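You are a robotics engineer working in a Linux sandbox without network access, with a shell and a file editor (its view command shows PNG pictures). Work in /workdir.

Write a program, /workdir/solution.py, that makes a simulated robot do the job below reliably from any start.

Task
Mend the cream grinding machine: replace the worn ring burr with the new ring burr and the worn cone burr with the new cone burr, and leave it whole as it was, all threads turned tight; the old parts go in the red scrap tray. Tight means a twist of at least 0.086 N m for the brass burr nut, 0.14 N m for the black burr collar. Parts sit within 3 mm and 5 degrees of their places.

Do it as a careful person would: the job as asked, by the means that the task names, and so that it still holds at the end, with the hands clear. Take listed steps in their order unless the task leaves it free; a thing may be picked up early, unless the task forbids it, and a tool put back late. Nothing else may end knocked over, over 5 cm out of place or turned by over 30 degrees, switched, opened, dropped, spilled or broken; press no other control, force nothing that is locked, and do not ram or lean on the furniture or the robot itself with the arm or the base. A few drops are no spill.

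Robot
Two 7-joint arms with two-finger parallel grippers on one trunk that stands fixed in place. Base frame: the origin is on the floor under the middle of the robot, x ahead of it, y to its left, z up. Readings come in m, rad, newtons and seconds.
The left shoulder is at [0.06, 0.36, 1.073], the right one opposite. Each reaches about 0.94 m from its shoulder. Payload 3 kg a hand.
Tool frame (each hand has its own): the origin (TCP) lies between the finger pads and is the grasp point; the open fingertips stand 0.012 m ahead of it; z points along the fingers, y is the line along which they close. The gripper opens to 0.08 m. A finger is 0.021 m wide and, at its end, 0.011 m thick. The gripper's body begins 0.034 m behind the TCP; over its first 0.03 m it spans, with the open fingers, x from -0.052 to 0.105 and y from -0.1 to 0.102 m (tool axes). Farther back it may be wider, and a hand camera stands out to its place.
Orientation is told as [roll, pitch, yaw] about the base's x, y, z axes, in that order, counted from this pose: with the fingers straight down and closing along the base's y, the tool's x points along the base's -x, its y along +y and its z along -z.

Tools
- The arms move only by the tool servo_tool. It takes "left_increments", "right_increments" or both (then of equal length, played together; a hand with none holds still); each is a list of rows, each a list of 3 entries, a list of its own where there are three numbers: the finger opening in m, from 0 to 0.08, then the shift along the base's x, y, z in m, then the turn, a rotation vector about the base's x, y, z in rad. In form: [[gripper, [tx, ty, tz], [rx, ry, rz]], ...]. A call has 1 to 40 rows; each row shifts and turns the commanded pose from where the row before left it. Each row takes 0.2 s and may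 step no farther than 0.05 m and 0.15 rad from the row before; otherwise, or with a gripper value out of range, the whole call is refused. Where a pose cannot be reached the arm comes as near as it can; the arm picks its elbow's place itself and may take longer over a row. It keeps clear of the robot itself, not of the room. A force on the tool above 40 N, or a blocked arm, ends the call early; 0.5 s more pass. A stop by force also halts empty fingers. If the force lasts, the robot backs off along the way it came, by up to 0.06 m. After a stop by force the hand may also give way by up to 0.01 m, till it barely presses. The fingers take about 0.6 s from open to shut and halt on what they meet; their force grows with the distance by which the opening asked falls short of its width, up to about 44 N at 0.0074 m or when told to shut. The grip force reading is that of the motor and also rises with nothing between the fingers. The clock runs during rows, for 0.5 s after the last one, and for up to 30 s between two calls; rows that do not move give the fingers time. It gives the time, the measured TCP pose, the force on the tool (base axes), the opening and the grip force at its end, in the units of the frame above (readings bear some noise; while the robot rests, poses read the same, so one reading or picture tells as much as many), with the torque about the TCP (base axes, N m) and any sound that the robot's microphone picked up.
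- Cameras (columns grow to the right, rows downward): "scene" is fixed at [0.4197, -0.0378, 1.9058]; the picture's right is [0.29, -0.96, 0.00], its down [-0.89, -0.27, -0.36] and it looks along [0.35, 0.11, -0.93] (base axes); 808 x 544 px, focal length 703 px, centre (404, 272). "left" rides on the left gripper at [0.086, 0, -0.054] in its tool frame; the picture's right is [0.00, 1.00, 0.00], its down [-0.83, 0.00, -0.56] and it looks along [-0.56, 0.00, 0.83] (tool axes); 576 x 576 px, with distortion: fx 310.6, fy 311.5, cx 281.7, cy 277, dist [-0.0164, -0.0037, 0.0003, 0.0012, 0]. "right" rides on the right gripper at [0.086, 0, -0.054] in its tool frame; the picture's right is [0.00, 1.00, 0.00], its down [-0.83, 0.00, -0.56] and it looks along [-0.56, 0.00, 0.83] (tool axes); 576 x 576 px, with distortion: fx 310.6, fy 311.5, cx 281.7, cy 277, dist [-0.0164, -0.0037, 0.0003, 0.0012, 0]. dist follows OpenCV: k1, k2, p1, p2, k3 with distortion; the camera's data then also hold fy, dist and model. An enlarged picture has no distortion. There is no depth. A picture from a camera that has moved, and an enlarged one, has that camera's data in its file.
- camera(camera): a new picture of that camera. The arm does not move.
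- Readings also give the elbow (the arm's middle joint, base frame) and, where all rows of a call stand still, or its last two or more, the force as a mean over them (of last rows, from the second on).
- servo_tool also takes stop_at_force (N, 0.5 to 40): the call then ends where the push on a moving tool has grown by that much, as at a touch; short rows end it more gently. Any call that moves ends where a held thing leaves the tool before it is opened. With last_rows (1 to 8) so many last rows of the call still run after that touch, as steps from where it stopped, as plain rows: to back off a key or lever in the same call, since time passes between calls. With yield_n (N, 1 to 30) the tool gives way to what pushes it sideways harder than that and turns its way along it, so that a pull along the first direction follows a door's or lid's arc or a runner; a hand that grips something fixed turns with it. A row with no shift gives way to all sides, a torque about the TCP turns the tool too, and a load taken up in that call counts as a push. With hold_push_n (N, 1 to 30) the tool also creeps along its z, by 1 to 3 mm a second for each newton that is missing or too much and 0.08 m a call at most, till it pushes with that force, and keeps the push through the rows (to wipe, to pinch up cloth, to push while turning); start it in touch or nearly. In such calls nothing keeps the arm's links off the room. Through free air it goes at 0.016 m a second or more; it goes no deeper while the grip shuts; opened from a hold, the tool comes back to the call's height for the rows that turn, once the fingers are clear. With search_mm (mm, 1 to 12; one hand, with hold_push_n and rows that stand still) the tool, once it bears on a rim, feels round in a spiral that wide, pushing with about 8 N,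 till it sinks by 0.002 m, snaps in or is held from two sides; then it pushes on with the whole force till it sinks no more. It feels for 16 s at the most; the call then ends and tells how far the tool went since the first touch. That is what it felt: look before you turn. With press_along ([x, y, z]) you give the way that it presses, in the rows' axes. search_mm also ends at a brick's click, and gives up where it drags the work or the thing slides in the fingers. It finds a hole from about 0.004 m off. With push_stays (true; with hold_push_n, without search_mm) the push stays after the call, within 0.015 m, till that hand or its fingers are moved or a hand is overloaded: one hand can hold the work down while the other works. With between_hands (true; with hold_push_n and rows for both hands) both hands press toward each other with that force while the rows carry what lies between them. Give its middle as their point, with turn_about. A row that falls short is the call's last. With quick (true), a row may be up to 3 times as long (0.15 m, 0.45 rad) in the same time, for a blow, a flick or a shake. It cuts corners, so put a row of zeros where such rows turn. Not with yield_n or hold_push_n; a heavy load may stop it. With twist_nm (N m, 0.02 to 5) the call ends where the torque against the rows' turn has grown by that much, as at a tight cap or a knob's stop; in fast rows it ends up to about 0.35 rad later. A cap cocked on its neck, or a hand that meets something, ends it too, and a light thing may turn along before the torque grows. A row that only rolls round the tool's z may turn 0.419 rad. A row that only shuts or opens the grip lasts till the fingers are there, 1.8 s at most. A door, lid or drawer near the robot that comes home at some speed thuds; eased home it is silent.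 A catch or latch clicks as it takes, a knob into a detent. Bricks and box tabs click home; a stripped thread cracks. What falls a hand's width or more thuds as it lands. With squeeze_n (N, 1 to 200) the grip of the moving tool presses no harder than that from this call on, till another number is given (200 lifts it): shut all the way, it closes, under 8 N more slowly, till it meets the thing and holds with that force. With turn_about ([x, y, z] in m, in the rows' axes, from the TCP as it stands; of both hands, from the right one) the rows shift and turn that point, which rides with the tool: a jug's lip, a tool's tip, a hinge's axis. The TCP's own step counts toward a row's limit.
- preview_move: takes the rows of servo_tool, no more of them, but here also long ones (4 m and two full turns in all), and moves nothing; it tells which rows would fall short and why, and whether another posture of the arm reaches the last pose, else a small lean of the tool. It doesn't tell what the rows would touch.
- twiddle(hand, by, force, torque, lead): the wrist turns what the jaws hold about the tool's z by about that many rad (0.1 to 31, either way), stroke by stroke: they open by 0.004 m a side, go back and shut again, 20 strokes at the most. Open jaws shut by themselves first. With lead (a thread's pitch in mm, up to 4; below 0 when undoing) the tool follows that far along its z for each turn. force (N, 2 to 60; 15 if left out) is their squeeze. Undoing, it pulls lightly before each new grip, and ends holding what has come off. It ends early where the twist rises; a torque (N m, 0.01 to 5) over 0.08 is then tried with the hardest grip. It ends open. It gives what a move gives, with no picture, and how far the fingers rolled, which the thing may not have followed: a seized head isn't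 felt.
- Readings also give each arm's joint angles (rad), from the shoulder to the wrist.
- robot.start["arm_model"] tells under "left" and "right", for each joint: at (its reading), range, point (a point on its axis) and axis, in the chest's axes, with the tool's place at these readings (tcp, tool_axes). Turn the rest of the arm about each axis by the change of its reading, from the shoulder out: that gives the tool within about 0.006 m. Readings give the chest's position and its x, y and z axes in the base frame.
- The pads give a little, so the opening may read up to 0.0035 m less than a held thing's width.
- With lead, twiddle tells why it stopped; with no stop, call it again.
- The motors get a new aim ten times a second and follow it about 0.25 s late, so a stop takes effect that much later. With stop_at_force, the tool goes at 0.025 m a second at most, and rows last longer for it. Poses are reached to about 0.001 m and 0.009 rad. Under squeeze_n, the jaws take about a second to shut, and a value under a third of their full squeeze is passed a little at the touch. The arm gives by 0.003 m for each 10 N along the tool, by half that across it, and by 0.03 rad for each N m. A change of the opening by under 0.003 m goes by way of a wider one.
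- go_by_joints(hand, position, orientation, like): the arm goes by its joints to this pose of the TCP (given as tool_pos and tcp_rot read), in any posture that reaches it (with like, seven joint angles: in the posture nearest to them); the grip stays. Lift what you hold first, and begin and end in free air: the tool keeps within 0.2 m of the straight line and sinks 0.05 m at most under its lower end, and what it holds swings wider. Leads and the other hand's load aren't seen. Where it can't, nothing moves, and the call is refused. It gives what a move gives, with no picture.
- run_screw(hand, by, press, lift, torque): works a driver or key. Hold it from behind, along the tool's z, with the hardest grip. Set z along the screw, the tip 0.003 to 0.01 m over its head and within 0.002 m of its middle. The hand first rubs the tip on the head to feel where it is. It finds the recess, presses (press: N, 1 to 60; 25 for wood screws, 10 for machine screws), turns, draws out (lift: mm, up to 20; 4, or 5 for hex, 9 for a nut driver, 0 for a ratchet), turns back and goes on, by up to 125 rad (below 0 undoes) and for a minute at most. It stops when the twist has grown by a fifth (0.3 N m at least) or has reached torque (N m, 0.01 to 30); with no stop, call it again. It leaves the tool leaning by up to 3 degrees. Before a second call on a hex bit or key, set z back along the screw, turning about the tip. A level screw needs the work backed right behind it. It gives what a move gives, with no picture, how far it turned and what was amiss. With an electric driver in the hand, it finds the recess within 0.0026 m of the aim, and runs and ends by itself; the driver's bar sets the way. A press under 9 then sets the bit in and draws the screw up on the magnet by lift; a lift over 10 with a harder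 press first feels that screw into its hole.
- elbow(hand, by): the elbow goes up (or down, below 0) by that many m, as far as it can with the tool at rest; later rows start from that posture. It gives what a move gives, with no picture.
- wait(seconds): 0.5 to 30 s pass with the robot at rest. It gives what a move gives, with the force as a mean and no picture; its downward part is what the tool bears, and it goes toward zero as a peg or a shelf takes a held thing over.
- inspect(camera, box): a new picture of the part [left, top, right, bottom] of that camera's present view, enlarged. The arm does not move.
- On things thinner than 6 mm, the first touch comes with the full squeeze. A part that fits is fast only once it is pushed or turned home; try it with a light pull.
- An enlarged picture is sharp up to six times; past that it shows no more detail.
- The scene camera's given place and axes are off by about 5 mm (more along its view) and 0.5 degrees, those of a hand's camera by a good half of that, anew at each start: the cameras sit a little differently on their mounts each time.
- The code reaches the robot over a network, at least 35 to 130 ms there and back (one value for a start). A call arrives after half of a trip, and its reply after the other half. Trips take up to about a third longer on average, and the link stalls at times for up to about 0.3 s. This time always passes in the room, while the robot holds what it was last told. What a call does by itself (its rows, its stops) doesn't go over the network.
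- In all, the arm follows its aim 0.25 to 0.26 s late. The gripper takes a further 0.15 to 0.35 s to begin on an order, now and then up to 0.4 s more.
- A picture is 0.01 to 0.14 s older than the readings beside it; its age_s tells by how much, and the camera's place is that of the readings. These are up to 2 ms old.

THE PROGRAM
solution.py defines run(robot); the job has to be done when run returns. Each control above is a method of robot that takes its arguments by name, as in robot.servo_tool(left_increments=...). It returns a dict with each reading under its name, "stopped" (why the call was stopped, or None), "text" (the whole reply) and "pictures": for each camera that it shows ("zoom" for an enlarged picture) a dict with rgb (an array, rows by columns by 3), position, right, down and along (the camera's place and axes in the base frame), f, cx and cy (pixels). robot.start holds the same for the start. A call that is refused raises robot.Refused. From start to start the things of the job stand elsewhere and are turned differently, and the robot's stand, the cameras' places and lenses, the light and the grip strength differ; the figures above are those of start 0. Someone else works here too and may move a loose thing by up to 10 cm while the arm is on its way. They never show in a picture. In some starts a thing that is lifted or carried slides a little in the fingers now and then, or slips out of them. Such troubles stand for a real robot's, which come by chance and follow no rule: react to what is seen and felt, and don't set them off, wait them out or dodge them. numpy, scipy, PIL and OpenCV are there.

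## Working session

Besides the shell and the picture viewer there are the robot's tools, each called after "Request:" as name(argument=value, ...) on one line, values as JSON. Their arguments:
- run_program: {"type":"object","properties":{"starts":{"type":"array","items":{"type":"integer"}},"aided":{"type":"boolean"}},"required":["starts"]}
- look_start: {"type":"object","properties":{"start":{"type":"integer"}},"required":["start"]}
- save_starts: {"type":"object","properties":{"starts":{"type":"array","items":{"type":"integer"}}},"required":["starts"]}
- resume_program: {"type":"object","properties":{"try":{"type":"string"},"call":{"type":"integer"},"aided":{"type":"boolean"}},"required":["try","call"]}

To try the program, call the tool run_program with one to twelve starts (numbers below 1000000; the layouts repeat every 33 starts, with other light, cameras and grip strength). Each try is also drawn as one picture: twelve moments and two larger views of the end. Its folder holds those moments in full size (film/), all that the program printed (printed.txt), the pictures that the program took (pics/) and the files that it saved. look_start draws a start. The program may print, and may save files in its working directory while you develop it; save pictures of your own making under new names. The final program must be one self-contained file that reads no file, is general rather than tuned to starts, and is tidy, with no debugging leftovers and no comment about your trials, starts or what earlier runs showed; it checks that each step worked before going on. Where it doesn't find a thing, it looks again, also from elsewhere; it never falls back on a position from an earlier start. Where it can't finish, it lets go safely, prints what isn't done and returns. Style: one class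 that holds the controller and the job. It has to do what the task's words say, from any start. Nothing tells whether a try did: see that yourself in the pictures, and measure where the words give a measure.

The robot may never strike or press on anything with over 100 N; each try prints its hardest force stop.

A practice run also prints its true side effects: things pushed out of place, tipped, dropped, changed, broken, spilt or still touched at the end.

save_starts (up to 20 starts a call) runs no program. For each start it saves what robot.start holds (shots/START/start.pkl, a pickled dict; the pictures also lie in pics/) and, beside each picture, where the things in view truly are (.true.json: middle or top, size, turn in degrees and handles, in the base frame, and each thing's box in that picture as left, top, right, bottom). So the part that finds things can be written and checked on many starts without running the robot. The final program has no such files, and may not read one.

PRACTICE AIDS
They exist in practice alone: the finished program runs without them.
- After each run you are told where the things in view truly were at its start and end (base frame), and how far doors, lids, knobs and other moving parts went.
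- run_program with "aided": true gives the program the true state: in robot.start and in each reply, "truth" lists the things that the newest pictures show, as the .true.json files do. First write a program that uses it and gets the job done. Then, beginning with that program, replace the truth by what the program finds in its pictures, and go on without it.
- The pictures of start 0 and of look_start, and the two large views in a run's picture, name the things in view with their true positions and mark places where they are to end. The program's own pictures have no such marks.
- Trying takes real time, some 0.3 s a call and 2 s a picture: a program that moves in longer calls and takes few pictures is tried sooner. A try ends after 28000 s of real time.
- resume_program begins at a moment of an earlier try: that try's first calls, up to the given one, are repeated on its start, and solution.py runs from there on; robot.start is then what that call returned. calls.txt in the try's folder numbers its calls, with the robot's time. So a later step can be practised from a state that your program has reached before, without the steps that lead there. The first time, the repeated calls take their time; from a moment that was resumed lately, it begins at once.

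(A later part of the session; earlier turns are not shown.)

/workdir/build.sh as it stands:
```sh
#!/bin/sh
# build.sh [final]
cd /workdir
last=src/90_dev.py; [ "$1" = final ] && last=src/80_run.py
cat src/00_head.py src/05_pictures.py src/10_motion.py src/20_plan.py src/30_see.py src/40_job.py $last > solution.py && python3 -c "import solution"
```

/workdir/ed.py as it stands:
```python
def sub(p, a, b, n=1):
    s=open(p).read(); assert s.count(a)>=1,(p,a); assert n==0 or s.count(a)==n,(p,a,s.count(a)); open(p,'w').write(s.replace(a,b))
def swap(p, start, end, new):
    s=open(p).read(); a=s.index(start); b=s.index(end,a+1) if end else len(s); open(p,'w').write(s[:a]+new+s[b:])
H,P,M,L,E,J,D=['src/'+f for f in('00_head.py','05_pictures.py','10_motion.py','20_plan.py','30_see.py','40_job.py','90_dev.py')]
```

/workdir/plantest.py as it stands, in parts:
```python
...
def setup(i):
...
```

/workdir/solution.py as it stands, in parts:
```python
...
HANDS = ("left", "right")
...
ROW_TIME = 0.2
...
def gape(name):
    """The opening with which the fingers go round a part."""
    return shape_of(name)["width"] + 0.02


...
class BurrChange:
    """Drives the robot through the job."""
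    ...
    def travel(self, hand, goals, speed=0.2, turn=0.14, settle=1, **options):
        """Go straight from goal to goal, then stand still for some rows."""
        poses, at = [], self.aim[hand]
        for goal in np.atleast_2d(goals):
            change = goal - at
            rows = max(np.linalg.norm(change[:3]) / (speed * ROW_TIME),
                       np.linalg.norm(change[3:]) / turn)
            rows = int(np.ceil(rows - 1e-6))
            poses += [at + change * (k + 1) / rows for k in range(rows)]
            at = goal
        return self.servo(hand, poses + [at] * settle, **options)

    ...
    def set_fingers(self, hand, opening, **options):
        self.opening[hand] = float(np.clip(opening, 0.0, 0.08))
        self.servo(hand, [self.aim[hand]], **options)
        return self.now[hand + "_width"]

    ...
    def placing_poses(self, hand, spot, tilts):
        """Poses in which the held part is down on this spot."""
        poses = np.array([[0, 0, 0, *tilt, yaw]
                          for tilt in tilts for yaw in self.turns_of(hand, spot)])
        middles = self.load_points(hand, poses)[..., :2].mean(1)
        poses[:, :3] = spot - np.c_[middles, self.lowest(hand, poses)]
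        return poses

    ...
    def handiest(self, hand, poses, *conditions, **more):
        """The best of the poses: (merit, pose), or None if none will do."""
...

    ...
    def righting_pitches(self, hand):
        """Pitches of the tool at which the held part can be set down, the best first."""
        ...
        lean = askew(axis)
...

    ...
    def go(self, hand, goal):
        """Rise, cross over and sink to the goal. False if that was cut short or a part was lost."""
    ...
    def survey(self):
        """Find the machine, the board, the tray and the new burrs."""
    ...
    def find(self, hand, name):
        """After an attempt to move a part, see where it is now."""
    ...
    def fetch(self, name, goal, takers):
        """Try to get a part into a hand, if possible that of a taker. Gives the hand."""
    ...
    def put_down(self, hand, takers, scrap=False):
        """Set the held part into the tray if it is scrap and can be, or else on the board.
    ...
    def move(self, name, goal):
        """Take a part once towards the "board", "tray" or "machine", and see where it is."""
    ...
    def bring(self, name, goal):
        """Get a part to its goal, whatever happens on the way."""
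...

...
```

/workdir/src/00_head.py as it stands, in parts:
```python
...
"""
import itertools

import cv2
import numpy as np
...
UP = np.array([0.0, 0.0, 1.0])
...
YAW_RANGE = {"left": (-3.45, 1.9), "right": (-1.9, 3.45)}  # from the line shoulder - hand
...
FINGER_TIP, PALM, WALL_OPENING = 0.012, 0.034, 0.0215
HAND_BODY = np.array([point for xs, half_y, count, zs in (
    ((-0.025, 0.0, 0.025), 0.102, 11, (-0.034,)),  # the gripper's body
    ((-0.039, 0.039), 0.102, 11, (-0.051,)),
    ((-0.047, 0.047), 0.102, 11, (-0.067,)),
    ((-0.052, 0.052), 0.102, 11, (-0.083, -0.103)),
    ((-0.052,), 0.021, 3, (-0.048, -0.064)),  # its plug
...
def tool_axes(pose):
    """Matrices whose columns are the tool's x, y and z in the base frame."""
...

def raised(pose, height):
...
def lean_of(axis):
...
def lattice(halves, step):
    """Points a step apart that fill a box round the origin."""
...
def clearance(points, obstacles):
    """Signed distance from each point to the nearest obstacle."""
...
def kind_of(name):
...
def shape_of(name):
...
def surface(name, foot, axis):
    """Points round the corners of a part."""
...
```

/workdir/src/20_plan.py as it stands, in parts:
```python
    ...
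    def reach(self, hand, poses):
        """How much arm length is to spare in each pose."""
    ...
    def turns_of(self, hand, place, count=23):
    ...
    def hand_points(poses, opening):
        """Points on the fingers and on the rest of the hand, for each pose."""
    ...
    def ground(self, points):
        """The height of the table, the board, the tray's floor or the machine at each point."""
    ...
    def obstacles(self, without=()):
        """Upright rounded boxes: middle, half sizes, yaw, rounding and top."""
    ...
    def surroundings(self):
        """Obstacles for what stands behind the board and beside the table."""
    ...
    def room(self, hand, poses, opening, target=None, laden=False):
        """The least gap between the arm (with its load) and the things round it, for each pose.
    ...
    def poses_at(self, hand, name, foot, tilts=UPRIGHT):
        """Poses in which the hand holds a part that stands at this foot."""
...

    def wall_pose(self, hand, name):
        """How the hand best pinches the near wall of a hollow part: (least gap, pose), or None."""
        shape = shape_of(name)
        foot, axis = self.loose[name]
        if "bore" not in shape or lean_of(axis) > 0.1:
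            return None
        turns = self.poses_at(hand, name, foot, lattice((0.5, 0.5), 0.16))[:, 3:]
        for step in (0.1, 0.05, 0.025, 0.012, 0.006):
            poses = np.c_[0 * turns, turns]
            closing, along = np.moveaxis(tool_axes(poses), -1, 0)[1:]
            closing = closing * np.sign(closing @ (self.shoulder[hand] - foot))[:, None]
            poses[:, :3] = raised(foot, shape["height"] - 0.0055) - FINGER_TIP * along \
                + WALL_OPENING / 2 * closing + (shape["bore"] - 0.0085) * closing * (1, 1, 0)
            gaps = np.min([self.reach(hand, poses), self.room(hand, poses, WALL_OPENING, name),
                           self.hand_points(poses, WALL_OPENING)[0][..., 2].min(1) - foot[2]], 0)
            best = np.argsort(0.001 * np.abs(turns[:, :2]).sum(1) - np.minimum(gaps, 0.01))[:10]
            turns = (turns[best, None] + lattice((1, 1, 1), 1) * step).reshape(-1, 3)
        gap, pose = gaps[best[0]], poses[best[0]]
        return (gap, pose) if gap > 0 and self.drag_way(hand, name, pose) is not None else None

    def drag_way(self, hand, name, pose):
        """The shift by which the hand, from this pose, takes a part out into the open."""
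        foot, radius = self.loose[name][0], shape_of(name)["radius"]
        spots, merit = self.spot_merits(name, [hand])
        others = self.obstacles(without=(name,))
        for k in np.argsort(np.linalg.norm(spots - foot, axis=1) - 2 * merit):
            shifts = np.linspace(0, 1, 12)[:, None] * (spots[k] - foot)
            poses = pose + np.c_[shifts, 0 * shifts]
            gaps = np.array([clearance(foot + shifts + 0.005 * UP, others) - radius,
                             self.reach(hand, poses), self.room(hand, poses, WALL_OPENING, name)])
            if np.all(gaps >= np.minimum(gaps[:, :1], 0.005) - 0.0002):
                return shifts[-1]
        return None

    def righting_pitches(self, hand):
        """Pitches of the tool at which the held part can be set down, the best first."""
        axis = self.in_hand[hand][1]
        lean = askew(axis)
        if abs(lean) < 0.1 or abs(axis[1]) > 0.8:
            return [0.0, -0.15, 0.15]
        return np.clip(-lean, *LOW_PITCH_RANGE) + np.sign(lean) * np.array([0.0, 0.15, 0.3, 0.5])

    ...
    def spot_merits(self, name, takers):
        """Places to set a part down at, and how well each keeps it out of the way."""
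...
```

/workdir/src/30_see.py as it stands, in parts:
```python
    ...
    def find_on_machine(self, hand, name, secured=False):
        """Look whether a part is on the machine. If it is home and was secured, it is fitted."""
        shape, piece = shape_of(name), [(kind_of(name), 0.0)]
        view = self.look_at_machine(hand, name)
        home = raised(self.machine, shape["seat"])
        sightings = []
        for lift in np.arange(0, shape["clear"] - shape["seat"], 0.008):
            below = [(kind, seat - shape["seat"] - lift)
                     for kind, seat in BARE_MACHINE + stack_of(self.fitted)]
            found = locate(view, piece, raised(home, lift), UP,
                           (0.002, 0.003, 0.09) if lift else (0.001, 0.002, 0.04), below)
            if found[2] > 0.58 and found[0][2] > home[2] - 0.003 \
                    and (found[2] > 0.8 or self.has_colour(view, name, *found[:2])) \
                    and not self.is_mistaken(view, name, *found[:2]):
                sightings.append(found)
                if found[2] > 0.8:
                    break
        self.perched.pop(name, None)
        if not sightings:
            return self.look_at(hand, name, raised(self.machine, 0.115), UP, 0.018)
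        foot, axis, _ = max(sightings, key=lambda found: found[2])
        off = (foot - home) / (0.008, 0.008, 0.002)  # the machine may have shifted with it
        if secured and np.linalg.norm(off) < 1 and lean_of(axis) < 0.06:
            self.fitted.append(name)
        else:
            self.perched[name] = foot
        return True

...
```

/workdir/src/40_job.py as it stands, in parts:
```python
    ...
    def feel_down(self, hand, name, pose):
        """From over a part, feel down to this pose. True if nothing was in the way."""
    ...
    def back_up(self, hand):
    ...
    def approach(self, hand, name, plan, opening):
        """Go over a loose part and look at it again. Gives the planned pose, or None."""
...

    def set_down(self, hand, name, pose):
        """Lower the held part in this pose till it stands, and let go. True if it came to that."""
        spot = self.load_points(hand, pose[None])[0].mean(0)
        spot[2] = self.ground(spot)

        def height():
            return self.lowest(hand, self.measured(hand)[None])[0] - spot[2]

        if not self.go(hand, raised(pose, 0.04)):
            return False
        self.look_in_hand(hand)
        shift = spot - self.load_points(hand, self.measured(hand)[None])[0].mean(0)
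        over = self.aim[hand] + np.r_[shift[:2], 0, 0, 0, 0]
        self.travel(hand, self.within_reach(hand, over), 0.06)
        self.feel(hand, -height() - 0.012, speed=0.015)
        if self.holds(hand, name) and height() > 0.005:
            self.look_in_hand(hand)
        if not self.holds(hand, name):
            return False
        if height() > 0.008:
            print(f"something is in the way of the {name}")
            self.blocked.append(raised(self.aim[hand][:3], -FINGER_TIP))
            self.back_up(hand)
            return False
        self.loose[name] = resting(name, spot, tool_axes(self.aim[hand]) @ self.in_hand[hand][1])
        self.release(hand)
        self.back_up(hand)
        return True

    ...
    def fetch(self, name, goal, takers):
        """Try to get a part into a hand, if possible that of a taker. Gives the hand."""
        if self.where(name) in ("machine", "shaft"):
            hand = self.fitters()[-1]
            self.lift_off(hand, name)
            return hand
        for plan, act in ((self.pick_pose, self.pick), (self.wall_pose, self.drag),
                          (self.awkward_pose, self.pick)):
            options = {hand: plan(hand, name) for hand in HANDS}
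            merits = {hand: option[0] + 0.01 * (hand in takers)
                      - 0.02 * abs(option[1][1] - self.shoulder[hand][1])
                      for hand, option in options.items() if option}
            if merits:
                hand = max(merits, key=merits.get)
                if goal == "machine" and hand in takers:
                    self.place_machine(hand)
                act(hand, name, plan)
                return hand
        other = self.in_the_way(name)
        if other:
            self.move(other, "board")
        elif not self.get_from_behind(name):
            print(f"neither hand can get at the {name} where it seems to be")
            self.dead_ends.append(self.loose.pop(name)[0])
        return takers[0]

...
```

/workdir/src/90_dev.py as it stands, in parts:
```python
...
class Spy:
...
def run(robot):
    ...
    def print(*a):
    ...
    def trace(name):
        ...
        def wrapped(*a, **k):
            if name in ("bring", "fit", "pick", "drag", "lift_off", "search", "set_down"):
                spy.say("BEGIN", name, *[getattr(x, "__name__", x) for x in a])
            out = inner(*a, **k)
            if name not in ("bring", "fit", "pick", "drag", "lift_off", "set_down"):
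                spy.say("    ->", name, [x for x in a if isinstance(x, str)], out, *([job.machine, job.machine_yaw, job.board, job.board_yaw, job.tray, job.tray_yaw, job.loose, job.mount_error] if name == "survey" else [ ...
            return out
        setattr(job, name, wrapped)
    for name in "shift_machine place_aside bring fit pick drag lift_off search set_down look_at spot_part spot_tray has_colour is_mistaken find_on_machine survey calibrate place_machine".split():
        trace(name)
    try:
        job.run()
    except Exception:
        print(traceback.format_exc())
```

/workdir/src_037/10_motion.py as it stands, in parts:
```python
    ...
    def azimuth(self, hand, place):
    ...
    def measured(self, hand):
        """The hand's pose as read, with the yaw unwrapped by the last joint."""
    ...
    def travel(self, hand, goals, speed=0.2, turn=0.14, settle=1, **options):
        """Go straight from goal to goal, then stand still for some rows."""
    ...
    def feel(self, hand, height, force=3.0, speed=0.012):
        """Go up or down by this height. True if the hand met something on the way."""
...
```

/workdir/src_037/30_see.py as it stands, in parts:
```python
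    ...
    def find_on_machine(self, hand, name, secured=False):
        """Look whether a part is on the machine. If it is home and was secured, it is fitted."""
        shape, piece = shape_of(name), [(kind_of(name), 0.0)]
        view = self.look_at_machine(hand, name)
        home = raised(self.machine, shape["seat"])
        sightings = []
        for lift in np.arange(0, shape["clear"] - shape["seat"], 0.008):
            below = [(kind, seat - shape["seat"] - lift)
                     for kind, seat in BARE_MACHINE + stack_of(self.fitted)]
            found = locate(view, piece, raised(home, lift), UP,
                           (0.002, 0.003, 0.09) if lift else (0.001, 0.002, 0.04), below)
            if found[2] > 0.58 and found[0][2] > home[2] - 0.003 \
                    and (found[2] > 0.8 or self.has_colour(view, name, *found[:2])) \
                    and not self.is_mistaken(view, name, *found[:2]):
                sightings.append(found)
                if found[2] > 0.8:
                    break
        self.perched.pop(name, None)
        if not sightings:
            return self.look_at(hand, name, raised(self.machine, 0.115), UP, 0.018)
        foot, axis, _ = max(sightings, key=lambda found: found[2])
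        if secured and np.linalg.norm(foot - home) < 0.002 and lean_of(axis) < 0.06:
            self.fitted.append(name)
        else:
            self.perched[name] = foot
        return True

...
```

Request:
run_program(starts=[560], aided=true)

```text
start 560: the program ran to its end; ended at 176 s after 118 calls; force stops 0; side effects: none; picture: runs/041_start560/film.png
truly, at the start (base frame, m): new cone burr middle [0.806, 0.061, 0.764], turned 150.0 degrees; new ring burr middle [0.799, 0.177, 0.764], turned -113.0 degrees; bean hopper middle [0.763, -0.04, 0.923], turned -90.0 degrees; black burr collar middle [0.763, -0.04, 0.885], turned -90.0 degrees; walnut hopper lid middle [0.763, -0.04, 0.955], turned -90.0 degrees; scrap top [0.858, -0.285, 0.756], turned -90.0 degrees
truly, at the end (base frame, m): new cone burr middle [0.806, 0.061, 0.764], turned 150.0 degrees; new ring burr middle [0.799, 0.177, 0.764], turned -113.0 degrees; bean hopper middle [0.697, -0.207, 0.783], turned -84.0 degrees; brass burr nut middle [0.751, -0.046, 0.899], turned -90.0 degrees; black burr collar middle [0.751, -0.046, 0.885], turned -90.0 degrees; walnut hopper lid middle [0.697, -0.207, 0.815], turned -84.0 degrees; worn ring burr middle [0.751, -0.046, 0.876], turned -90.0 degrees; worn cone burr middle [0.751, -0.046, 0.879], turned -90.0 degrees; scrap top [0.858, -0.285, 0.756], turned -90.0 degrees
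0 [ 0.1  0.3 -2.2] [-0.05, -0.03, -0.02] 0.0
1 [ 1.8  2.4 -6.4] [0.04, -0.09, -0.02] 0.0
2 [  2.6   1.5 -10.9] [0.06, -0.14, -0.05] 0.0
3 [  3.5   2.2 -14.2] [0.04, -0.17, -0.02] 0.0
4 [ -1.2   1.  -21.9] [0.01, -0.02, -0.05] 0.2
side (0, -1) 0 [ -1.4   3.  -24.2] [0.09, -0.11, 0.08] [-0.6 -0.5  0.  -2.  -4.   1. ]
side (0, -1) 1 [ -0.5   3.6 -22.9] [-0.01, -0.08, -0.05] [-0.5 -2.4  0.9 -2.  -6.   1. ]
side (0, -1) 2 [ -0.7   4.1 -22.3] [0.12, -0.07, -0.02] [-0.6 -3.9  1.3  0.  -9.   1. ]
side (0, -1) 3 [ -0.1   4.2 -21.9] [0.04, -0.12, -0.05] [-0.5 -6.3  1.9  0.  -7.   1. ]
side (0, -1) 4 [ -0.1   4.8 -21.6] [0.09, -0.06, -0.07] [-0.7 -7.3  2.3  0.  -9.   1. ]
side (0, -1) 5 [ -0.5   4.8 -20.8] [0.1, 0.0, -0.07] [ -0.4 -10.1   3.2   0.   -9.    1. ]
side (0, -1) 6 [ -0.6   5.  -20.4] [0.12, 0.01, -0.08] [ -0.7 -11.5   3.5   0.  -11.    1. ]
side (0, -1) 7 [ -0.4   4.8 -20.6] [0.1, 0.02, -0.09] [ -0.4 -12.7   3.9   0.   -9.    0. ]
side (-1, 0) 0 [  5.9   4.4 -21.2] [-0.02, 0.07, -0.13] [ 0.2 -0.7  0.1 -2.  -2.  -1. ]
side (-1, 0) 1 [  7.3   4.5 -19.7] [0.02, -0.08, -0.04] [-0.5 -0.6  0.4 -7.  -2.   0. ]
side (-1, 0) 2 [  8.9   4.5 -19.4] [-0.03, -0.21, -0.02] [ -2.1  -0.5   1.2 -13.   -2.    2. ]
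side (-1, 0) 3 [  8.    3.8 -19.7] [-0.1, -0.03, 0.05] [-5.2 -0.2  0.9 -7.   1.   2. ]
side (-1, 0) 4 [  9.4   4.4 -18.8] [-0.03, -0.22, 0.04] [ -6.2  -0.1   1.2 -14.    0.    4. ]
side (-1, 0) 5 [  7.9   4.  -20.1] [-0.06, -0.06, 0.05] [-8.7 -0.7  0.7 -9.   2.   4. ]
side (-1, 0) 6 [  9.    3.8 -20.2] [-0.08, -0.31, 0.09] [ -9.7  -0.3   1.3 -16.    1.    4. ]
side (-1, 0) 7 [  7.    3.3 -21.1] [-0.08, -0.09, 0.02] [-13.3  -1.2  -0.4  -5.    3.    2. ]
[ 0.7508 -0.0461  0.752 ] 0.01745329251994332
not done: the worn ring to the tray, the worn cone to the tray, the new cone to the machine, the new ring to the machine, the hopper to the machine
```

```bash
cd /workdir && cp -r src src_shift && cp src_037/* src/ && python3 - <<'E'
from ed import *
sub(E,"""        if secured and np.linalg.norm(foot - home) < 0.002 and lean_of(axis) < 0.06:
            self.fitted.append(name)
""","""        off = (foot - home) / (0.008, 0.008, 0.002)  # the machine may have shifted with it
        if secured and np.linalg.norm(off) < 1 and lean_of(axis) < 0.06:
            self.fitted.append(name)
""")
E
sh build.sh && cat > bf.py <<'E'
# brute force: can a fingertip get beside the part, and in which directions could it push?
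import sys,time,numpy as np,solution as S,plantest
np.set_printoptions(precision=3,suppress=True,linewidth=200)
rng=np.random.default_rng(0)
lay=int(sys.argv[1]); mode=sys.argv[2]
j=plantest.setup(lay); j.fitted=[]; name='new cone'; R=0.016
def best(hand,foot,mode):
    az=j.azimuth(hand,foot); lo,hi=az+np.array(S.YAW_RANGE[hand])
    def build(v):
        poses=np.c_[0*v[:,:3],v[:,:3]]; ax=S.tool_axes(poses)
        if mode=='grip': side=0*v[:,3]; op=0.04
        else: side=np.sign(v[:,3])*0.025; op=0.08
        # the neck's middle lies 6 mm ahead of the TCP, off to one side
        poses[:,:3]=S.raised(foot,0.018)-0.007*ax[...,2]-side[:,None]*ax[...,1]-np.clip(v[:,4:5],-1,1)*0.004*ax[...,0]
        tips,body=j.hand_points(poses,op)
        g=np.min([j.reach(hand,poses),j.room(hand,poses,op,name),tips[...,2].min(1)-foot[2]+0.002,
                  (0.35-np.abs(ax[:,2,1]))*0.05,(hi-v[:,2])*.1,(v[:,2]-lo)*.1],0)
        return g,poses
    v=rng.uniform([-1,-1.1,lo,-1,-1],[1,1.1,hi,1,1],(1500,5))
    for s in (0.2,0.1,0.05,0.03,0.015,0.01):
        g,p=build(v); k=np.argsort(-g)[:12]
        v=np.vstack([v[k],(v[k,None]+rng.normal(size=(12,25,5))*s*np.array([1,1,1,1,4])).reshape(-1,5)])
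    g,p=build(v); return g.max(),p[np.argmax(g)]
print(lay,j.machine,mode,'dy from .10 to -.04')
for dx in (0.15,0.13,0.11,0.09,0.075):
    row=''
    for dy in np.arange(0.10,-0.041,-0.02):
        foot=j.machine+(dx,dy,0); j.loose={name:(foot,S.UP)}
        row+='%5.0f'%(1000*max(best(h,foot,mode)[0] for h in S.HANDS))
    print(dx,row,flush=True)
E
(for l in 32 1; do python3 bf.py $l grip; done > b1.txt & for l in 32 1; do python3 bf.py $l off; done > b2.txt; wait); paste b1.txt b2.txt
```

```text
32 [ 0.763 -0.04   0.752] grip dy from .10 to -.04	32 [ 0.763 -0.04   0.752] off dy from .10 to -.04
0.15    -2   -9  -16  -23  -24  -15   -9   -5	0.15     1   -6  -11  -19  -19  -14   -8   -6
0.13     5   -2   -6  -11  -13   -9   -6   -2	0.13     9    1   -6  -10  -12   -9   -7   -3
0.11     7    4    1   -7  -12   -9   -6   -1	0.11    10    4   -3  -10  -12  -10   -7   -3
0.09    10    7    6   -1  -11  -14   -8    0	0.09    12   10    3   -4  -11  -14   -9   -0
0.075    12   10    2   -6  -13  -17  -10   -5	0.075    13   12    5   -3  -10  -17   -8   -2
1 [0.713 0.01  0.752] grip dy from .10 to -.04	1 [0.713 0.01  0.752] off dy from .10 to -.04
0.15    13   11    8    3    0   -2    1    4	0.15    13   13   10    2    0   -1    0    3
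0.13    12   11    9    6    5    2    3    5	0.13    14   14   11    7    4    1    3    6
0.11    14   12    9    8    3    1    1    5	0.11    15   15   11    6    3    1    1    3
0.09    15   13    9    5    1   -5   -2    3	0.09    15   12   12    5   -1   -6   -3    4
0.075    14   13    8    1   -3   -8   -6   -1	0.075    14   13   12    7   -2   -7   -4    4
```

```bash
cd /workdir && cat > bf2.py <<'E'
import sys,re,numpy as np,solution as S,plantest
src=open('bf.py').read().split("print(lay,j.machine")[0]
sys.argv=['x','32','grip']; exec(src)
def parts(hand,p,op):
    poses=p[None]; f,b=j.hand_points(poses,op); o=j.obstacles(without=(name,))+j.surroundings()
    wrist=j.wrist(hand,poses)[:,None]; elbow=j.shoulder[hand]+(wrist-j.shoulder[hand])*0.4+0.04*S.UP
    hinge=np.cross(elbow-wrist,S.tool_axes(poses)[:,None,:,2]); hinge/=np.linalg.norm(hinge,axis=-1,keepdims=True)
    bone=wrist+(elbow-wrist)*np.linspace(0,0.6,5)[:,None]
    cb=S.clearance(b,o)[0]
    return dict(reach=j.reach(hand,poses)[0],fing=S.clearance(f,o).min(),body=cb.min(),at=S.HAND_BODY[cb.argmin()],low=b[...,2].min()-j.machine[2],
       fore=[round(float(S.clearance(bone+hinge*s,o).min()-0.06),3) for s in(-.07,0,.07)],forelow=(bone[...,2].min()-j.machine[2]-0.06))
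for d in ((0.112,0.049),(0.09,0.04),(0.13,0.06),(0.09,0.0),(0.12,-0.02)):
  foot=j.machine+(*d,0); j.loose={name:(foot,S.UP)}
  for mode in('grip','off'):
    g,p,h=max(((*best(h,foot,mode),h) for h in S.HANDS),key=lambda t:t[0])
    print(d,mode,h,round(g*1000,1),p,{k:np.round(v,3).tolist() for k,v in parts(h,p,0.04 if mode=='grip' else 0.08).items()})
E
python3 bf2.py
```

```text
(0.112, 0.049) grip left -4.0 [ 0.873  0.015  0.774 -0.478  0.457  1.329] {'reach': -0.004, 'fing': 0.009, 'body': -0.004, 'at': [0.039, 0.041, -0.051], 'low': -0.004, 'fore': [0.108, 0.053, 0.025], 'forelow': 0.091}
(0.112, 0.049) off left -7.2 [ 0.849  0.014  0.771  0.285 -0.457 -1.837] {'reach': -0.007, 'fing': -0.007, 'body': -0.007, 'at': [-0.052, -0.021, -0.064], 'low': 0.011, 'fore': [0.116, 0.069, 0.049], 'forelow': 0.116}
(0.09, 0.04) grip left -0.9 [ 0.852  0.008  0.772 -0.356  0.79   1.36 ] {'reach': -0.001, 'fing': -0.001, 'body': -0.001, 'at': [0.025, 0.102, -0.034], 'low': -0.0, 'fore': [0.121, 0.078, 0.061], 'forelow': 0.083}
(0.09, 0.04) off left -3.7 [ 0.874  0.006  0.784  0.559 -0.642 -1.904] {'reach': -0.004, 'fing': 0.0, 'body': -0.004, 'at': [-0.025, -0.102, -0.034], 'low': -0.003, 'fore': [0.106, 0.061, 0.046], 'forelow': 0.086}
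(0.13, 0.06) grip left -6.2 [ 0.886  0.021  0.774  0.514  0.367 -2.735] {'reach': -0.006, 'fing': 0.056, 'body': -0.006, 'at': [-0.052, 0.041, -0.103], 'low': -0.006, 'fore': [0.098, 0.037, -0.006], 'forelow': 0.082}
(0.13, 0.06) off left -3.5 [ 0.867  0.019  0.771 -0.314  0.92   1.521] {'reach': -0.003, 'fing': -0.003, 'body': -0.001, 'at': [0.025, 0.102, -0.034], 'low': -0.001, 'fore': [0.125, 0.086, 0.069], 'forelow': 0.068}
(0.09, 0.0) grip right -13.6 [ 0.856 -0.045  0.775 -0.66  -0.02   2.997] {'reach': -0.014, 'fing': 0.023, 'body': -0.014, 'at': [-0.052, 0.0, -0.064], 'low': -0.013, 'fore': [0.043, 0.041, 0.06], 'forelow': 0.117}
(0.09, 0.0) off right -14.5 [ 0.857 -0.025  0.792 -0.696  0.056  3.087] {'reach': -0.014, 'fing': 0.028, 'body': -0.014, 'at': [-0.052, 0.021, -0.064], 'low': -0.001, 'fore': [0.044, 0.039, 0.062], 'forelow': 0.127}
(0.12, -0.02) grip right -4.9 [ 0.885 -0.064  0.777 -0.483  0.282  2.988] {'reach': -0.005, 'fing': 0.054, 'body': -0.005, 'at': [-0.052, 0.0, -0.083], 'low': 0.002, 'fore': [0.015, 0.022, 0.065], 'forelow': 0.109}
(0.12, -0.02) off right -6.2 [ 0.885 -0.042  0.789 -0.515  0.295  2.975] {'reach': -0.006, 'fing': 0.053, 'body': -0.006, 'at': [-0.052, 0.02, -0.083], 'low': 0.01, 'fore': [0.013, 0.015, 0.05], 'forelow': 0.115}
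```

```bash
cd /workdir && cat > bf3.py <<'E'
import sys,time,numpy as np,solution as S,plantest
np.set_printoptions(precision=3,suppress=True,linewidth=200)
rng=np.random.default_rng(0)
lay=int(sys.argv[1])
j=plantest.setup(lay); j.fitted=[]; name='new cone'
def best(hand,foot,op):
    az=j.azimuth(hand,foot); lo,hi=az+np.array(S.YAW_RANGE[hand])
    def build(v):
        poses=np.c_[0*v[:,:3],v[:,:3]]; ax=S.tool_axes(poses)
        side=np.sign(v[:,3])
        tip=np.c_[-0.0105*np.clip(ax[:,2,0]/0.1,-1,1), side*(op/2+0.0055)-0.0055*np.clip(ax[:,2,1]/0.1,-1,1), 0.012+0*side]
        poses[:,:3]=S.raised(foot,0.024)-np.sum(ax*tip[:,None],2)
        tips,body=j.hand_points(poses,op)
        j.loose={}
        g=np.min([j.reach(hand,poses),j.room(hand,poses,op),tips[...,2].min(1)-foot[2],(hi-v[:,2])*.1,(v[:,2]-lo)*.1],0)
        return g,poses
    v=rng.uniform([-1,-1.1,lo,-1],[1,1.1,hi,1],(1500,4))
    for s in (0.2,0.1,0.05,0.03,0.015,0.01):
        g,p=build(v); k=np.argsort(-g)[:12]
        v=np.vstack([v[k],(v[k,None]+rng.normal(size=(12,25,4))*s).reshape(-1,4)])
    g,p=build(v); return g.max(),p[np.argmax(g)]
print(lay,j.machine,'dy from .10 to -.06')
for dx in (0.17,0.15,0.13,0.11,0.09,0.075):
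    row=''
    for dy in np.arange(0.10,-0.061,-0.02):
        foot=j.machine+(dx,dy,0)
        row+='%5.0f'%(1000*max(best(h,foot,0.08)[0] for h in S.HANDS))
    print(dx,row,flush=True)
foot=j.machine+(0.112,0.049,0); print(best('left',foot,0.08), best('left',foot,0.0))
E
(python3 bf3.py 32 > b1.txt & python3 bf3.py 1 > b2.txt; wait); paste b1.txt b2.txt | cut -c1-250
```

```text
32 [ 0.763 -0.04   0.752] dy from .10 to -.06	1 [0.713 0.01  0.752] dy from .10 to -.06
0.17     2   -5  -11  -17  -16  -11   -6   -1    3	0.17    22   18   13    9    7    6    7    9   12
0.15    11    4   -3   -7   -9   -4    1    5    8	0.15    24   24   17   12    9    8    8   11   18
0.13    20    8    3   -2   -6   -0    3    7   12	0.13    24   24   19   14   10    8    9   12   17
0.11    18   13    7    1   -5   -2    1    6   12	0.11    24   24   22   14    8    7    7   12   17
0.09    24   18   12    4   -4   -9   -2    7   15	0.09    24   24   24   16    6   -1    4   12   24
0.075    24   22   14    5   -3   -9   -2    5   16	0.075    24   24   18   16    6   -2    4   12   17
(np.float64(0.0037019727787256373), array([ 0.886, -0.005,  0.826,  1.003,  0.15 , -2.63 ])) (np.float64(0.0008034529356052353), array([ 0.876,  0.008,  0.795,  0.646, -0.571, -1.986]))	(np.float64(0.015977752656682394), array([ 0.846,  0.04 ,  0.821
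```

```bash
cd /workdir && python3 - <<'E'
from ed import *
swap(L,"    def wall_pose(self, hand, name):","    def righting_pitches",'''    def wall_pose(self, hand, name):
        """How the hand best pinches the near wall of a hollow part: (least gap, pose), or None."""
        shape = shape_of(name)
        foot, axis = self.loose[name]
        if "bore" not in shape or lean_of(axis) > 0.1:
            return None

        def place(axes):
            closing = axes[..., 1] * np.sign(axes[..., 1] @ (self.shoulder[hand] - foot))[:, None]
            return raised(foot, shape["height"] - 0.0055) - FINGER_TIP * axes[..., 2] \\
                + WALL_OPENING / 2 * closing + (shape["bore"] - 0.0085) * closing * (1, 1, 0)

        return self.dragging_pose(hand, name, WALL_OPENING, 0.5, place)

    def pinning_pose(self, hand, name):
        """How one open finger best presses on top of a small part: (least gap, pose), or None."""
        if kind_of(name) not in ("cone", "nut"):
            return None
        points = surface(name, *self.loose[name])
        top = points[points[:, 2] > points[:, 2].max() - 0.0005].mean(0)

        def place(side, axes):
            rise = np.clip(axes[:, 2] / 0.1, -1, 1)
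            lowest = (0.0, side * 0.0455, FINGER_TIP) - rise * (0.0105, 0.0055, 0.0)
            return top - np.sum(axes * lowest[:, None], 2)

        options = [self.dragging_pose(hand, name, 0.08, 0.85, partial(place, s)) for s in (-1, 1)]
        return max(filter(None, options), key=lambda option: option[0], default=None)

    def dragging_pose(self, hand, name, opening, tilt, place):
        """The roomiest pose from which to drag a part, where place(tool axes) gives the TCP."""
        foot = self.loose[name][0]
        turns = self.poses_at(hand, name, foot, lattice((tilt, tilt), 0.16))[:, 3:]
        low, high = self.turns_of(hand, foot, 2) + (-0.2, 0.2)
        for step in (0.1, 0.05, 0.025, 0.012, 0.006):
            turns = np.clip(turns, (-1, -1, low), (1, 1, high))
            poses = np.c_[place(tool_axes(np.c_[0 * turns, turns])), turns]
            tips = self.hand_points(poses, opening)[0]
            gaps = np.min([self.reach(hand, poses), self.room(hand, poses, opening, name),
                           tips[..., 2].min(1) - self.ground(foot)], 0)
            best = np.argsort(0.001 * np.abs(turns[:, :2]).sum(1) - np.minimum(gaps, 0.01))[:10]
            turns = (turns[best, None] + lattice((1, 1, 1), 1) * step).reshape(-1, 3)
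        gap, pose = gaps[best[0]], poses[best[0]]
        if gap > 0 and self.drag_way(hand, name, pose, opening) is not None:
            return gap, pose
        return None

    def drag_way(self, hand, name, pose, opening):
        """The shift by which the hand, from this pose, takes a part out into the open."""
        foot, radius = self.loose[name][0], shape_of(name)["radius"]
        foot = np.r_[foot[:2], self.machine[2]]
        spots, merit = self.spot_merits(name, [hand])
        others = self.obstacles(without=(name,))
        for k in np.argsort(np.linalg.norm(spots - foot, axis=1) - 2 * merit):
            shifts = np.linspace(0, 1, 12)[:, None] * (spots[k] - foot)
            poses = pose + np.c_[shifts, 0 * shifts]
            gaps = np.array([clearance(foot + shifts + 0.005 * UP, others) - radius,
                             self.reach(hand, poses), self.room(hand, poses, opening, name)])
            if np.all(gaps >= np.minimum(gaps[:, :1], 0.005) - 0.0002):
                return shifts[-1]
        return None

''')
sub(H,"import itertools\n","import itertools\nfrom functools import partial\n")
sub(J,"self.drag_way(hand, name, pose)","self.drag_way(hand, name, pose, WALL_OPENING)")
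sub(J,"""    def set_down(self, hand, name, pose):""",'''    def rake(self, hand, name, plan):
        """Pin a small part that no hand gets round under a fingertip, and draw it into the open."""
        pose = self.approach(hand, name, plan, 0.08)
        shift = None if pose is None else self.drag_way(hand, name, pose, 0.08)
        if shift is None:
            return
        if self.feel_down(hand, name, raised(pose, 0.004)) and self.feel(hand, -0.01, speed=0.006):
            self.travel(hand, raised(self.aim[hand], -0.002), 0.01)
            self.travel(hand, self.aim[hand] + np.r_[shift, 0, 0, 0], 0.02, stop_at_force=10.0)
            foot, axis = self.loose[name]
            self.loose[name] = (foot + (self.measured(hand) - pose)[:3] * (1, 1, 0), axis)
        self.back_up(hand)

    def set_down(self, hand, name, pose):''')
sub(J,"""                          (self.awkward_pose, self.pick)):""","""                          (self.awkward_pose, self.pick), (self.pinning_pose, self.rake)):""")
sub(D,'bring fit pick drag','bring fit pick drag rake')
sub(D,'"pick", "drag",','"pick", "drag", "rake",',0)
E
sh build.sh && cat > as2.py <<'E'
import time, numpy as np, solution as S, plantest
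np.set_printoptions(precision=3,suppress=True,linewidth=200)
j=plantest.setup(32); j.fitted=[]; z=j.machine[2]
j.loose={n: (np.array([x, y, z + 0.004 * n.startswith("worn")]), S.UP) for n, x, y in (
        ("hopper", 0.699, -0.206), ("nut", 0.687, 0.116), ("collar", 0.673, -0.341), ("worn ring", 0.857, -0.324),
        ("worn cone", 0.841, -0.256), ("new ring", 0.799, 0.177), ("new cone", 0.875, 0.009))}
for p in ((0.875,0.009),(0.85,0.0),(0.87,-0.07),(0.85,-0.09),(0.90,0.04),(0.85,0.02)):
    j.loose['new cone']=(np.array([*p,z]),S.UP)
    for h in S.HANDS:
        t=time.time(); o=j.pinning_pose(h,'new cone'); t=time.time()-t
        if o: print(p,h,round(o[0]*1000,1),o[1],j.drag_way(h,'new cone',o[1],0.08),round(t,1))
        else: print(p,h,None,round(t,1))
E
python3 as2.py
```

```text
(0.875, 0.009) left 2.7 [ 0.885 -0.007  0.826  0.975  0.183 -2.666] [0.016 0.047 0.   ] 9.4
(0.875, 0.009) right None 4.0
(0.85, 0.0) left 4.3 [ 0.875 -0.005  0.823 -0.938  0.507  0.78 ] [-0.055  0.08   0.   ] 4.2
(0.85, 0.0) right None 3.6
(0.87, -0.07) left None 4.1
(0.87, -0.07) right 0.7 [ 0.881 -0.049  0.824 -0.888  0.1    2.896] [ 0.009 -0.042  0.   ] 7.0
(0.85, -0.09) left None 4.4
(0.85, -0.09) right 9.1 [ 0.811 -0.106  0.785  0.208  0.653 -1.034] [ 0.005 -0.01   0.   ] 9.2
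(0.9, 0.04) left 6.9 [ 0.914  0.081  0.807 -0.507  0.838 -3.939] [-0.009  0.016  0.   ] 8.1
(0.9, 0.04) right None 3.6
(0.85, 0.02) left 10.3 [ 0.878  0.013  0.821 -0.787  0.443  0.995] [-0.055  0.06   0.   ] 5.1
(0.85, 0.02) right None 4.6
```

```bash
cd /workdir && python3 - <<'E'
from ed import *
sub(L,"""        spots, merit = self.spot_merits(name, [hand])
        others = self.obstacles(without=(name,))
        for k in np.argsort(np.linalg.norm(spots - foot, axis=1) - 2 * merit):
""","""        spots, merit = self.spot_merits(name, [hand])
        others = self.obstacles(without=(name,))
        lengths = np.linalg.norm(spots - foot, axis=1)
        for k in [k for k in np.argsort(lengths - 2 * merit) if lengths[k] > 0.02]:
""")
E
cat > tr.py <<'E'


def plant(self, name, target):
    """Draw the part to the target under a fingertip."""
    for attempt in range(4):
        here = self.loose[name]
        if np.linalg.norm((here[0] - target)[:2]) < 0.004:
            return True
        self.loose[name] = (target, UP)
        keep, self.drag_way = self.drag_way, lambda *a: 0
        options = {h: self.pinning_pose(h, name) for h in HANDS}
        self.drag_way = keep
        self.loose[name] = here
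        options = {h: o for h, o in options.items() if o}
        if not options:
            print("PLANT no pose")
            return False
        hand = max(options, key=lambda h: options[h][0])
        end = options[hand][1]
        begin = end + np.r_[(here[0] - target)[:2], 0, 0, 0, 0]
        way = np.linspace(begin, end, 8)
        print("PLANT", hand, options[hand], self.room(hand, way, 0.08, name), self.reach(hand, way))
        if self.room(hand, way, 0.08, name).min() < 0 or self.reach(hand, way).min() < 0:
            return False
        self.set_fingers(hand, 0.08)
        self.go(hand, raised(begin, 0.06))
        if self.feel_down(hand, name, raised(begin, 0.004)) and self.feel(hand, -0.01, speed=0.006):
            self.travel(hand, raised(self.aim[hand], -0.002), 0.01)
            self.travel(hand, self.aim[hand] + (end - begin), 0.02, stop_at_force=10.0)
            self.loose[name] = (here[0] + (self.measured(hand) - begin)[:3] * (1, 1, 0), UP)
        self.back_up(hand)
        self.blocked = []
        self.find(hand, name)
        print("PLANTED", self.loose[name][0] - self.machine, self.loose[name][1])
        if self.loose[name][1][2] < 0.99:
            return True
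    return True


def mend(self):
    self.survey()
    self.bring("hopper", "board")
    self.bring("collar", "board")
    name = "new cone"
    for dx, dy in TARGETS:
        # first to an easy place beside the machine's back corner
        hand = "left"
        if self.fetch(name, "board", [hand]) == hand and self.held[hand]:
            spot = self.machine + (0.10, 0.105, 0)
            poses = np.vstack([self.placing_poses(hand, spot, [(0.0, p)]) for p in self.righting_pitches(hand)])
            option = self.handiest(hand, poses, gape(name), cost=0.0)
            if option is None:
                print("PLANT no set-down")
            else:
                self.set_down(hand, name, option[1])
        if any(self.held.values()):
            hand = [h for h in HANDS if self.held[h]][0]
            self.put_down(hand, [hand])
        self.find(hand, name)
        if not plant(self, name, self.machine + (dx, dy, 0)):
            continue
        for _ in range(6):
            before = self.loose[name][0]
            self.move(name, "board")
            print("MOVED", before - self.machine, self.loose[name][0] - self.machine, self.loose[name][1])
            if self.loose[name][0][0] - self.machine[0] < 0.05 and self.loose[name][1][2] > 0.99:
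                break


BurrChange.mend = mend
E
sh build.sh && (cat tr.py; echo "TARGETS = [(0.112, 0.049), (0.085, 0.04)]") >> solution.py
```

```text
(no output)
```

Request:
run_program(starts=[560], aided=true)

```text
start 560: the program ran to its end; ended at 253 s after 144 calls; force stops 0; side effects: none; picture: runs/042_start560/film.png
truly, at the start (base frame, m): new cone burr middle [0.806, 0.061, 0.764], turned 150.0 degrees; new ring burr middle [0.799, 0.177, 0.764], turned -113.0 degrees; bean hopper middle [0.763, -0.04, 0.923], turned -90.0 degrees; black burr collar middle [0.763, -0.04, 0.885], turned -90.0 degrees; walnut hopper lid middle [0.763, -0.04, 0.955], turned -90.0 degrees; scrap top [0.858, -0.285, 0.756], turned -90.0 degrees
truly, at the end (base frame, m): new cone burr middle [0.711, 0.105, 0.764], turned -154.0 degrees; new ring burr middle [0.799, 0.177, 0.764], turned -113.0 degrees; bean hopper middle [0.698, -0.206, 0.783], turned -85.0 degrees; brass burr nut middle [0.763, -0.04, 0.899], turned -90.0 degrees; black burr collar middle [0.673, -0.339, 0.771], turned -80.0 degrees; walnut hopper lid middle [0.698, -0.206, 0.815], turned -85.0 degrees; worn ring burr middle [0.763, -0.04, 0.876], turned -90.0 degrees; worn cone burr middle [0.763, -0.04, 0.879], turned -90.0 degrees; scrap top [0.858, -0.285, 0.756], turned -90.0 degrees
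PLANT no set-down
PLANT left (np.float64(0.0027024009167899363), array([ 0.8849, -0.0068,  0.8261,  0.975 ,  0.183 , -2.6656])) [ 0.0052  0.0052  0.0052 -0.005   0.0004  0.0052 -0.0038  0.0027] [0.1848 0.1591 0.1333 0.1074 0.0814 0.0553 0.0292 0.003 ]
PLANT no set-down
PLANT left (np.float64(0.004418519154041567), array([ 0.875 , -0.0013,  0.8222, -0.938 ,  0.578 ,  0.8102])) [0.0044 0.0044 0.0044 0.0044 0.0044 0.0044 0.0023 0.0044] [0.1606 0.1388 0.1168 0.0946 0.0723 0.0499 0.0273 0.0045]
stopped: row 9 steps farther than a row can; nothing moved
not done: the worn ring to the tray, the worn cone to the tray, the new cone to the machine, the new ring to the machine, the collar to the machine, the hopper to the machine
```

```bash
cd /workdir && python3 - <<'E'
from ed import *
sub(M,"""            rows = max(np.linalg.norm(change[:3]) / (speed * ROW_TIME),
                       np.linalg.norm(change[3:]) / turn)
""","""            angle = np.hypot(abs(change[3]) + abs(change[5]), change[4])  # at the most
            rows = max(np.linalg.norm(change[:3]) / (speed * ROW_TIME), angle / turn)
""")
s=open('tr.py').read()
a=s.index("        # first to an easy"); b=s.index("        if not plant(")
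s=s[:a]+s[b:]
s=s.replace('''    name = "new cone"
''','''    name = "new cone"
    keep = self.bare_board
    self.bare_board = lambda n, g: (lambda s, gaps: (s[s[:, 1] > self.machine[1] + 0.25], gaps[s[:, 1] > self.machine[1] + 0.25]))(*keep(n, g))
    self.move("new ring", "board")
    self.bare_board = keep
''')
s=s.replace("way = np.linspace(begin, end, 8)","""corner = end + (-0.01, 0.06, 0, 0, 0, 0) if begin[0] < end[0] - 0.09 else (begin + end) / 2
        way = np.vstack([np.linspace(begin, corner, 5), np.linspace(corner, end, 4)])""")
s=s.replace("self.travel(hand, self.aim[hand] + (end - begin), 0.02","self.travel(hand, [self.aim[hand] + (corner - begin), self.aim[hand] + (end - begin)], 0.02")
open('tr.py','w').write(s)
E
sh build.sh && (cat tr.py; echo "TARGETS = [(0.112, 0.049), (0.085, 0.04)]") >> solution.py
```

```text
(no output)
```

Request:
run_program(starts=[560], aided=true)

```text
start 560: the program ran to its end; ended at 392 s after 201 calls; force stops 0; side effects: none; picture: runs/043_start560/film.png
truly, at the start (base frame, m): new cone burr middle [0.806, 0.061, 0.764], turned 150.0 degrees; new ring burr middle [0.799, 0.177, 0.764], turned -113.0 degrees; bean hopper middle [0.763, -0.04, 0.923], turned -90.0 degrees; black burr collar middle [0.763, -0.04, 0.885], turned -90.0 degrees; walnut hopper lid middle [0.763, -0.04, 0.955], turned -90.0 degrees; scrap top [0.858, -0.285, 0.756], turned -90.0 degrees
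truly, at the end (base frame, m): new cone burr middle [0.723, 0.106, 0.764], turned -159.0 degrees; new ring burr middle [0.761, 0.213, 0.764], turned -111.0 degrees; bean hopper middle [0.699, -0.205, 0.783], turned -85.0 degrees; brass burr nut middle [0.763, -0.04, 0.899], turned -90.0 degrees; black burr collar middle [0.674, -0.339, 0.771], turned -80.0 degrees; walnut hopper lid middle [0.699, -0.205, 0.815], turned -85.0 degrees; worn ring burr middle [0.763, -0.04, 0.876], turned -90.0 degrees; worn cone burr middle [0.763, -0.04, 0.879], turned -90.0 degrees; scrap top [0.858, -0.285, 0.756], turned -90.0 degrees
PLANT left (np.float64(0.0027035191125900637), array([ 0.8849, -0.0068,  0.8259,  0.975 ,  0.183 , -2.6657])) [ 0.0024  0.0052  0.0052  0.0052  0.0052  0.0052 -0.0028 -0.0038  0.0027] [0.0842 0.0741 0.064  0.0539 0.0437 0.0437 0.0302 0.0166 0.003 ]
PLANT left (np.float64(0.004418519154042122), array([ 0.875 , -0.0013,  0.822 , -0.938 ,  0.578 ,  0.8102])) [0.0044 0.0044 0.0044 0.0044 0.0044 0.0044 0.0044 0.0042 0.0044] [0.0619 0.0549 0.0479 0.0408 0.0336 0.0336 0.024  0.0143 0.0046]
PLANTED [0.0438 0.1    0.0001] [0. 0. 1.]
PLANT left (np.float64(0.004418519154042122), array([ 0.875 , -0.0013,  0.822 , -0.938 ,  0.578 ,  0.8102])) [0.0044 0.0044 0.0044 0.0044 0.0044 0.0044 0.0044 0.0043 0.0044] [0.0601 0.0533 0.0465 0.0396 0.0327 0.0327 0.0234 0.014  0.0046]
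PLANTED [0.0447 0.0989 0.0001] [0. 0. 1.]
PLANT left (np.float64(0.004418519154042122), array([ 0.875 , -0.0013,  0.822 , -0.938 ,  0.578 ,  0.8102])) [0.0044 0.0044 0.0044 0.0044 0.0044 0.0044 0.0044 0.0043 0.0044] [0.0589 0.0523 0.0456 0.0389 0.0321 0.0321 0.023  0.0138 0.0046]
PLANTED [ 0.0456  0.0959 -0.0001] [0. 0. 1.]
PLANT left (np.float64(0.004418519154042122), array([ 0.875 , -0.0013,  0.822 , -0.938 ,  0.578 ,  0.8102])) [0.0044 0.0044 0.0044 0.0044 0.0044 0.0044 0.0044 0.0041 0.0044] [0.0573 0.0509 0.0444 0.0378 0.0313 0.0313 0.0224 0.0135 0.0046]
PLANTED [ 0.0475  0.0943 -0.    ] [0. 0. 1.]
MOVED [ 0.0475  0.0943 -0.    ] [-0.0398  0.1463  0.0001] [0. 0. 1.]
not done: the worn ring to the tray, the worn cone to the tray, the new cone to the machine, the new ring to the machine, the collar to the machine, the hopper to the machine
```

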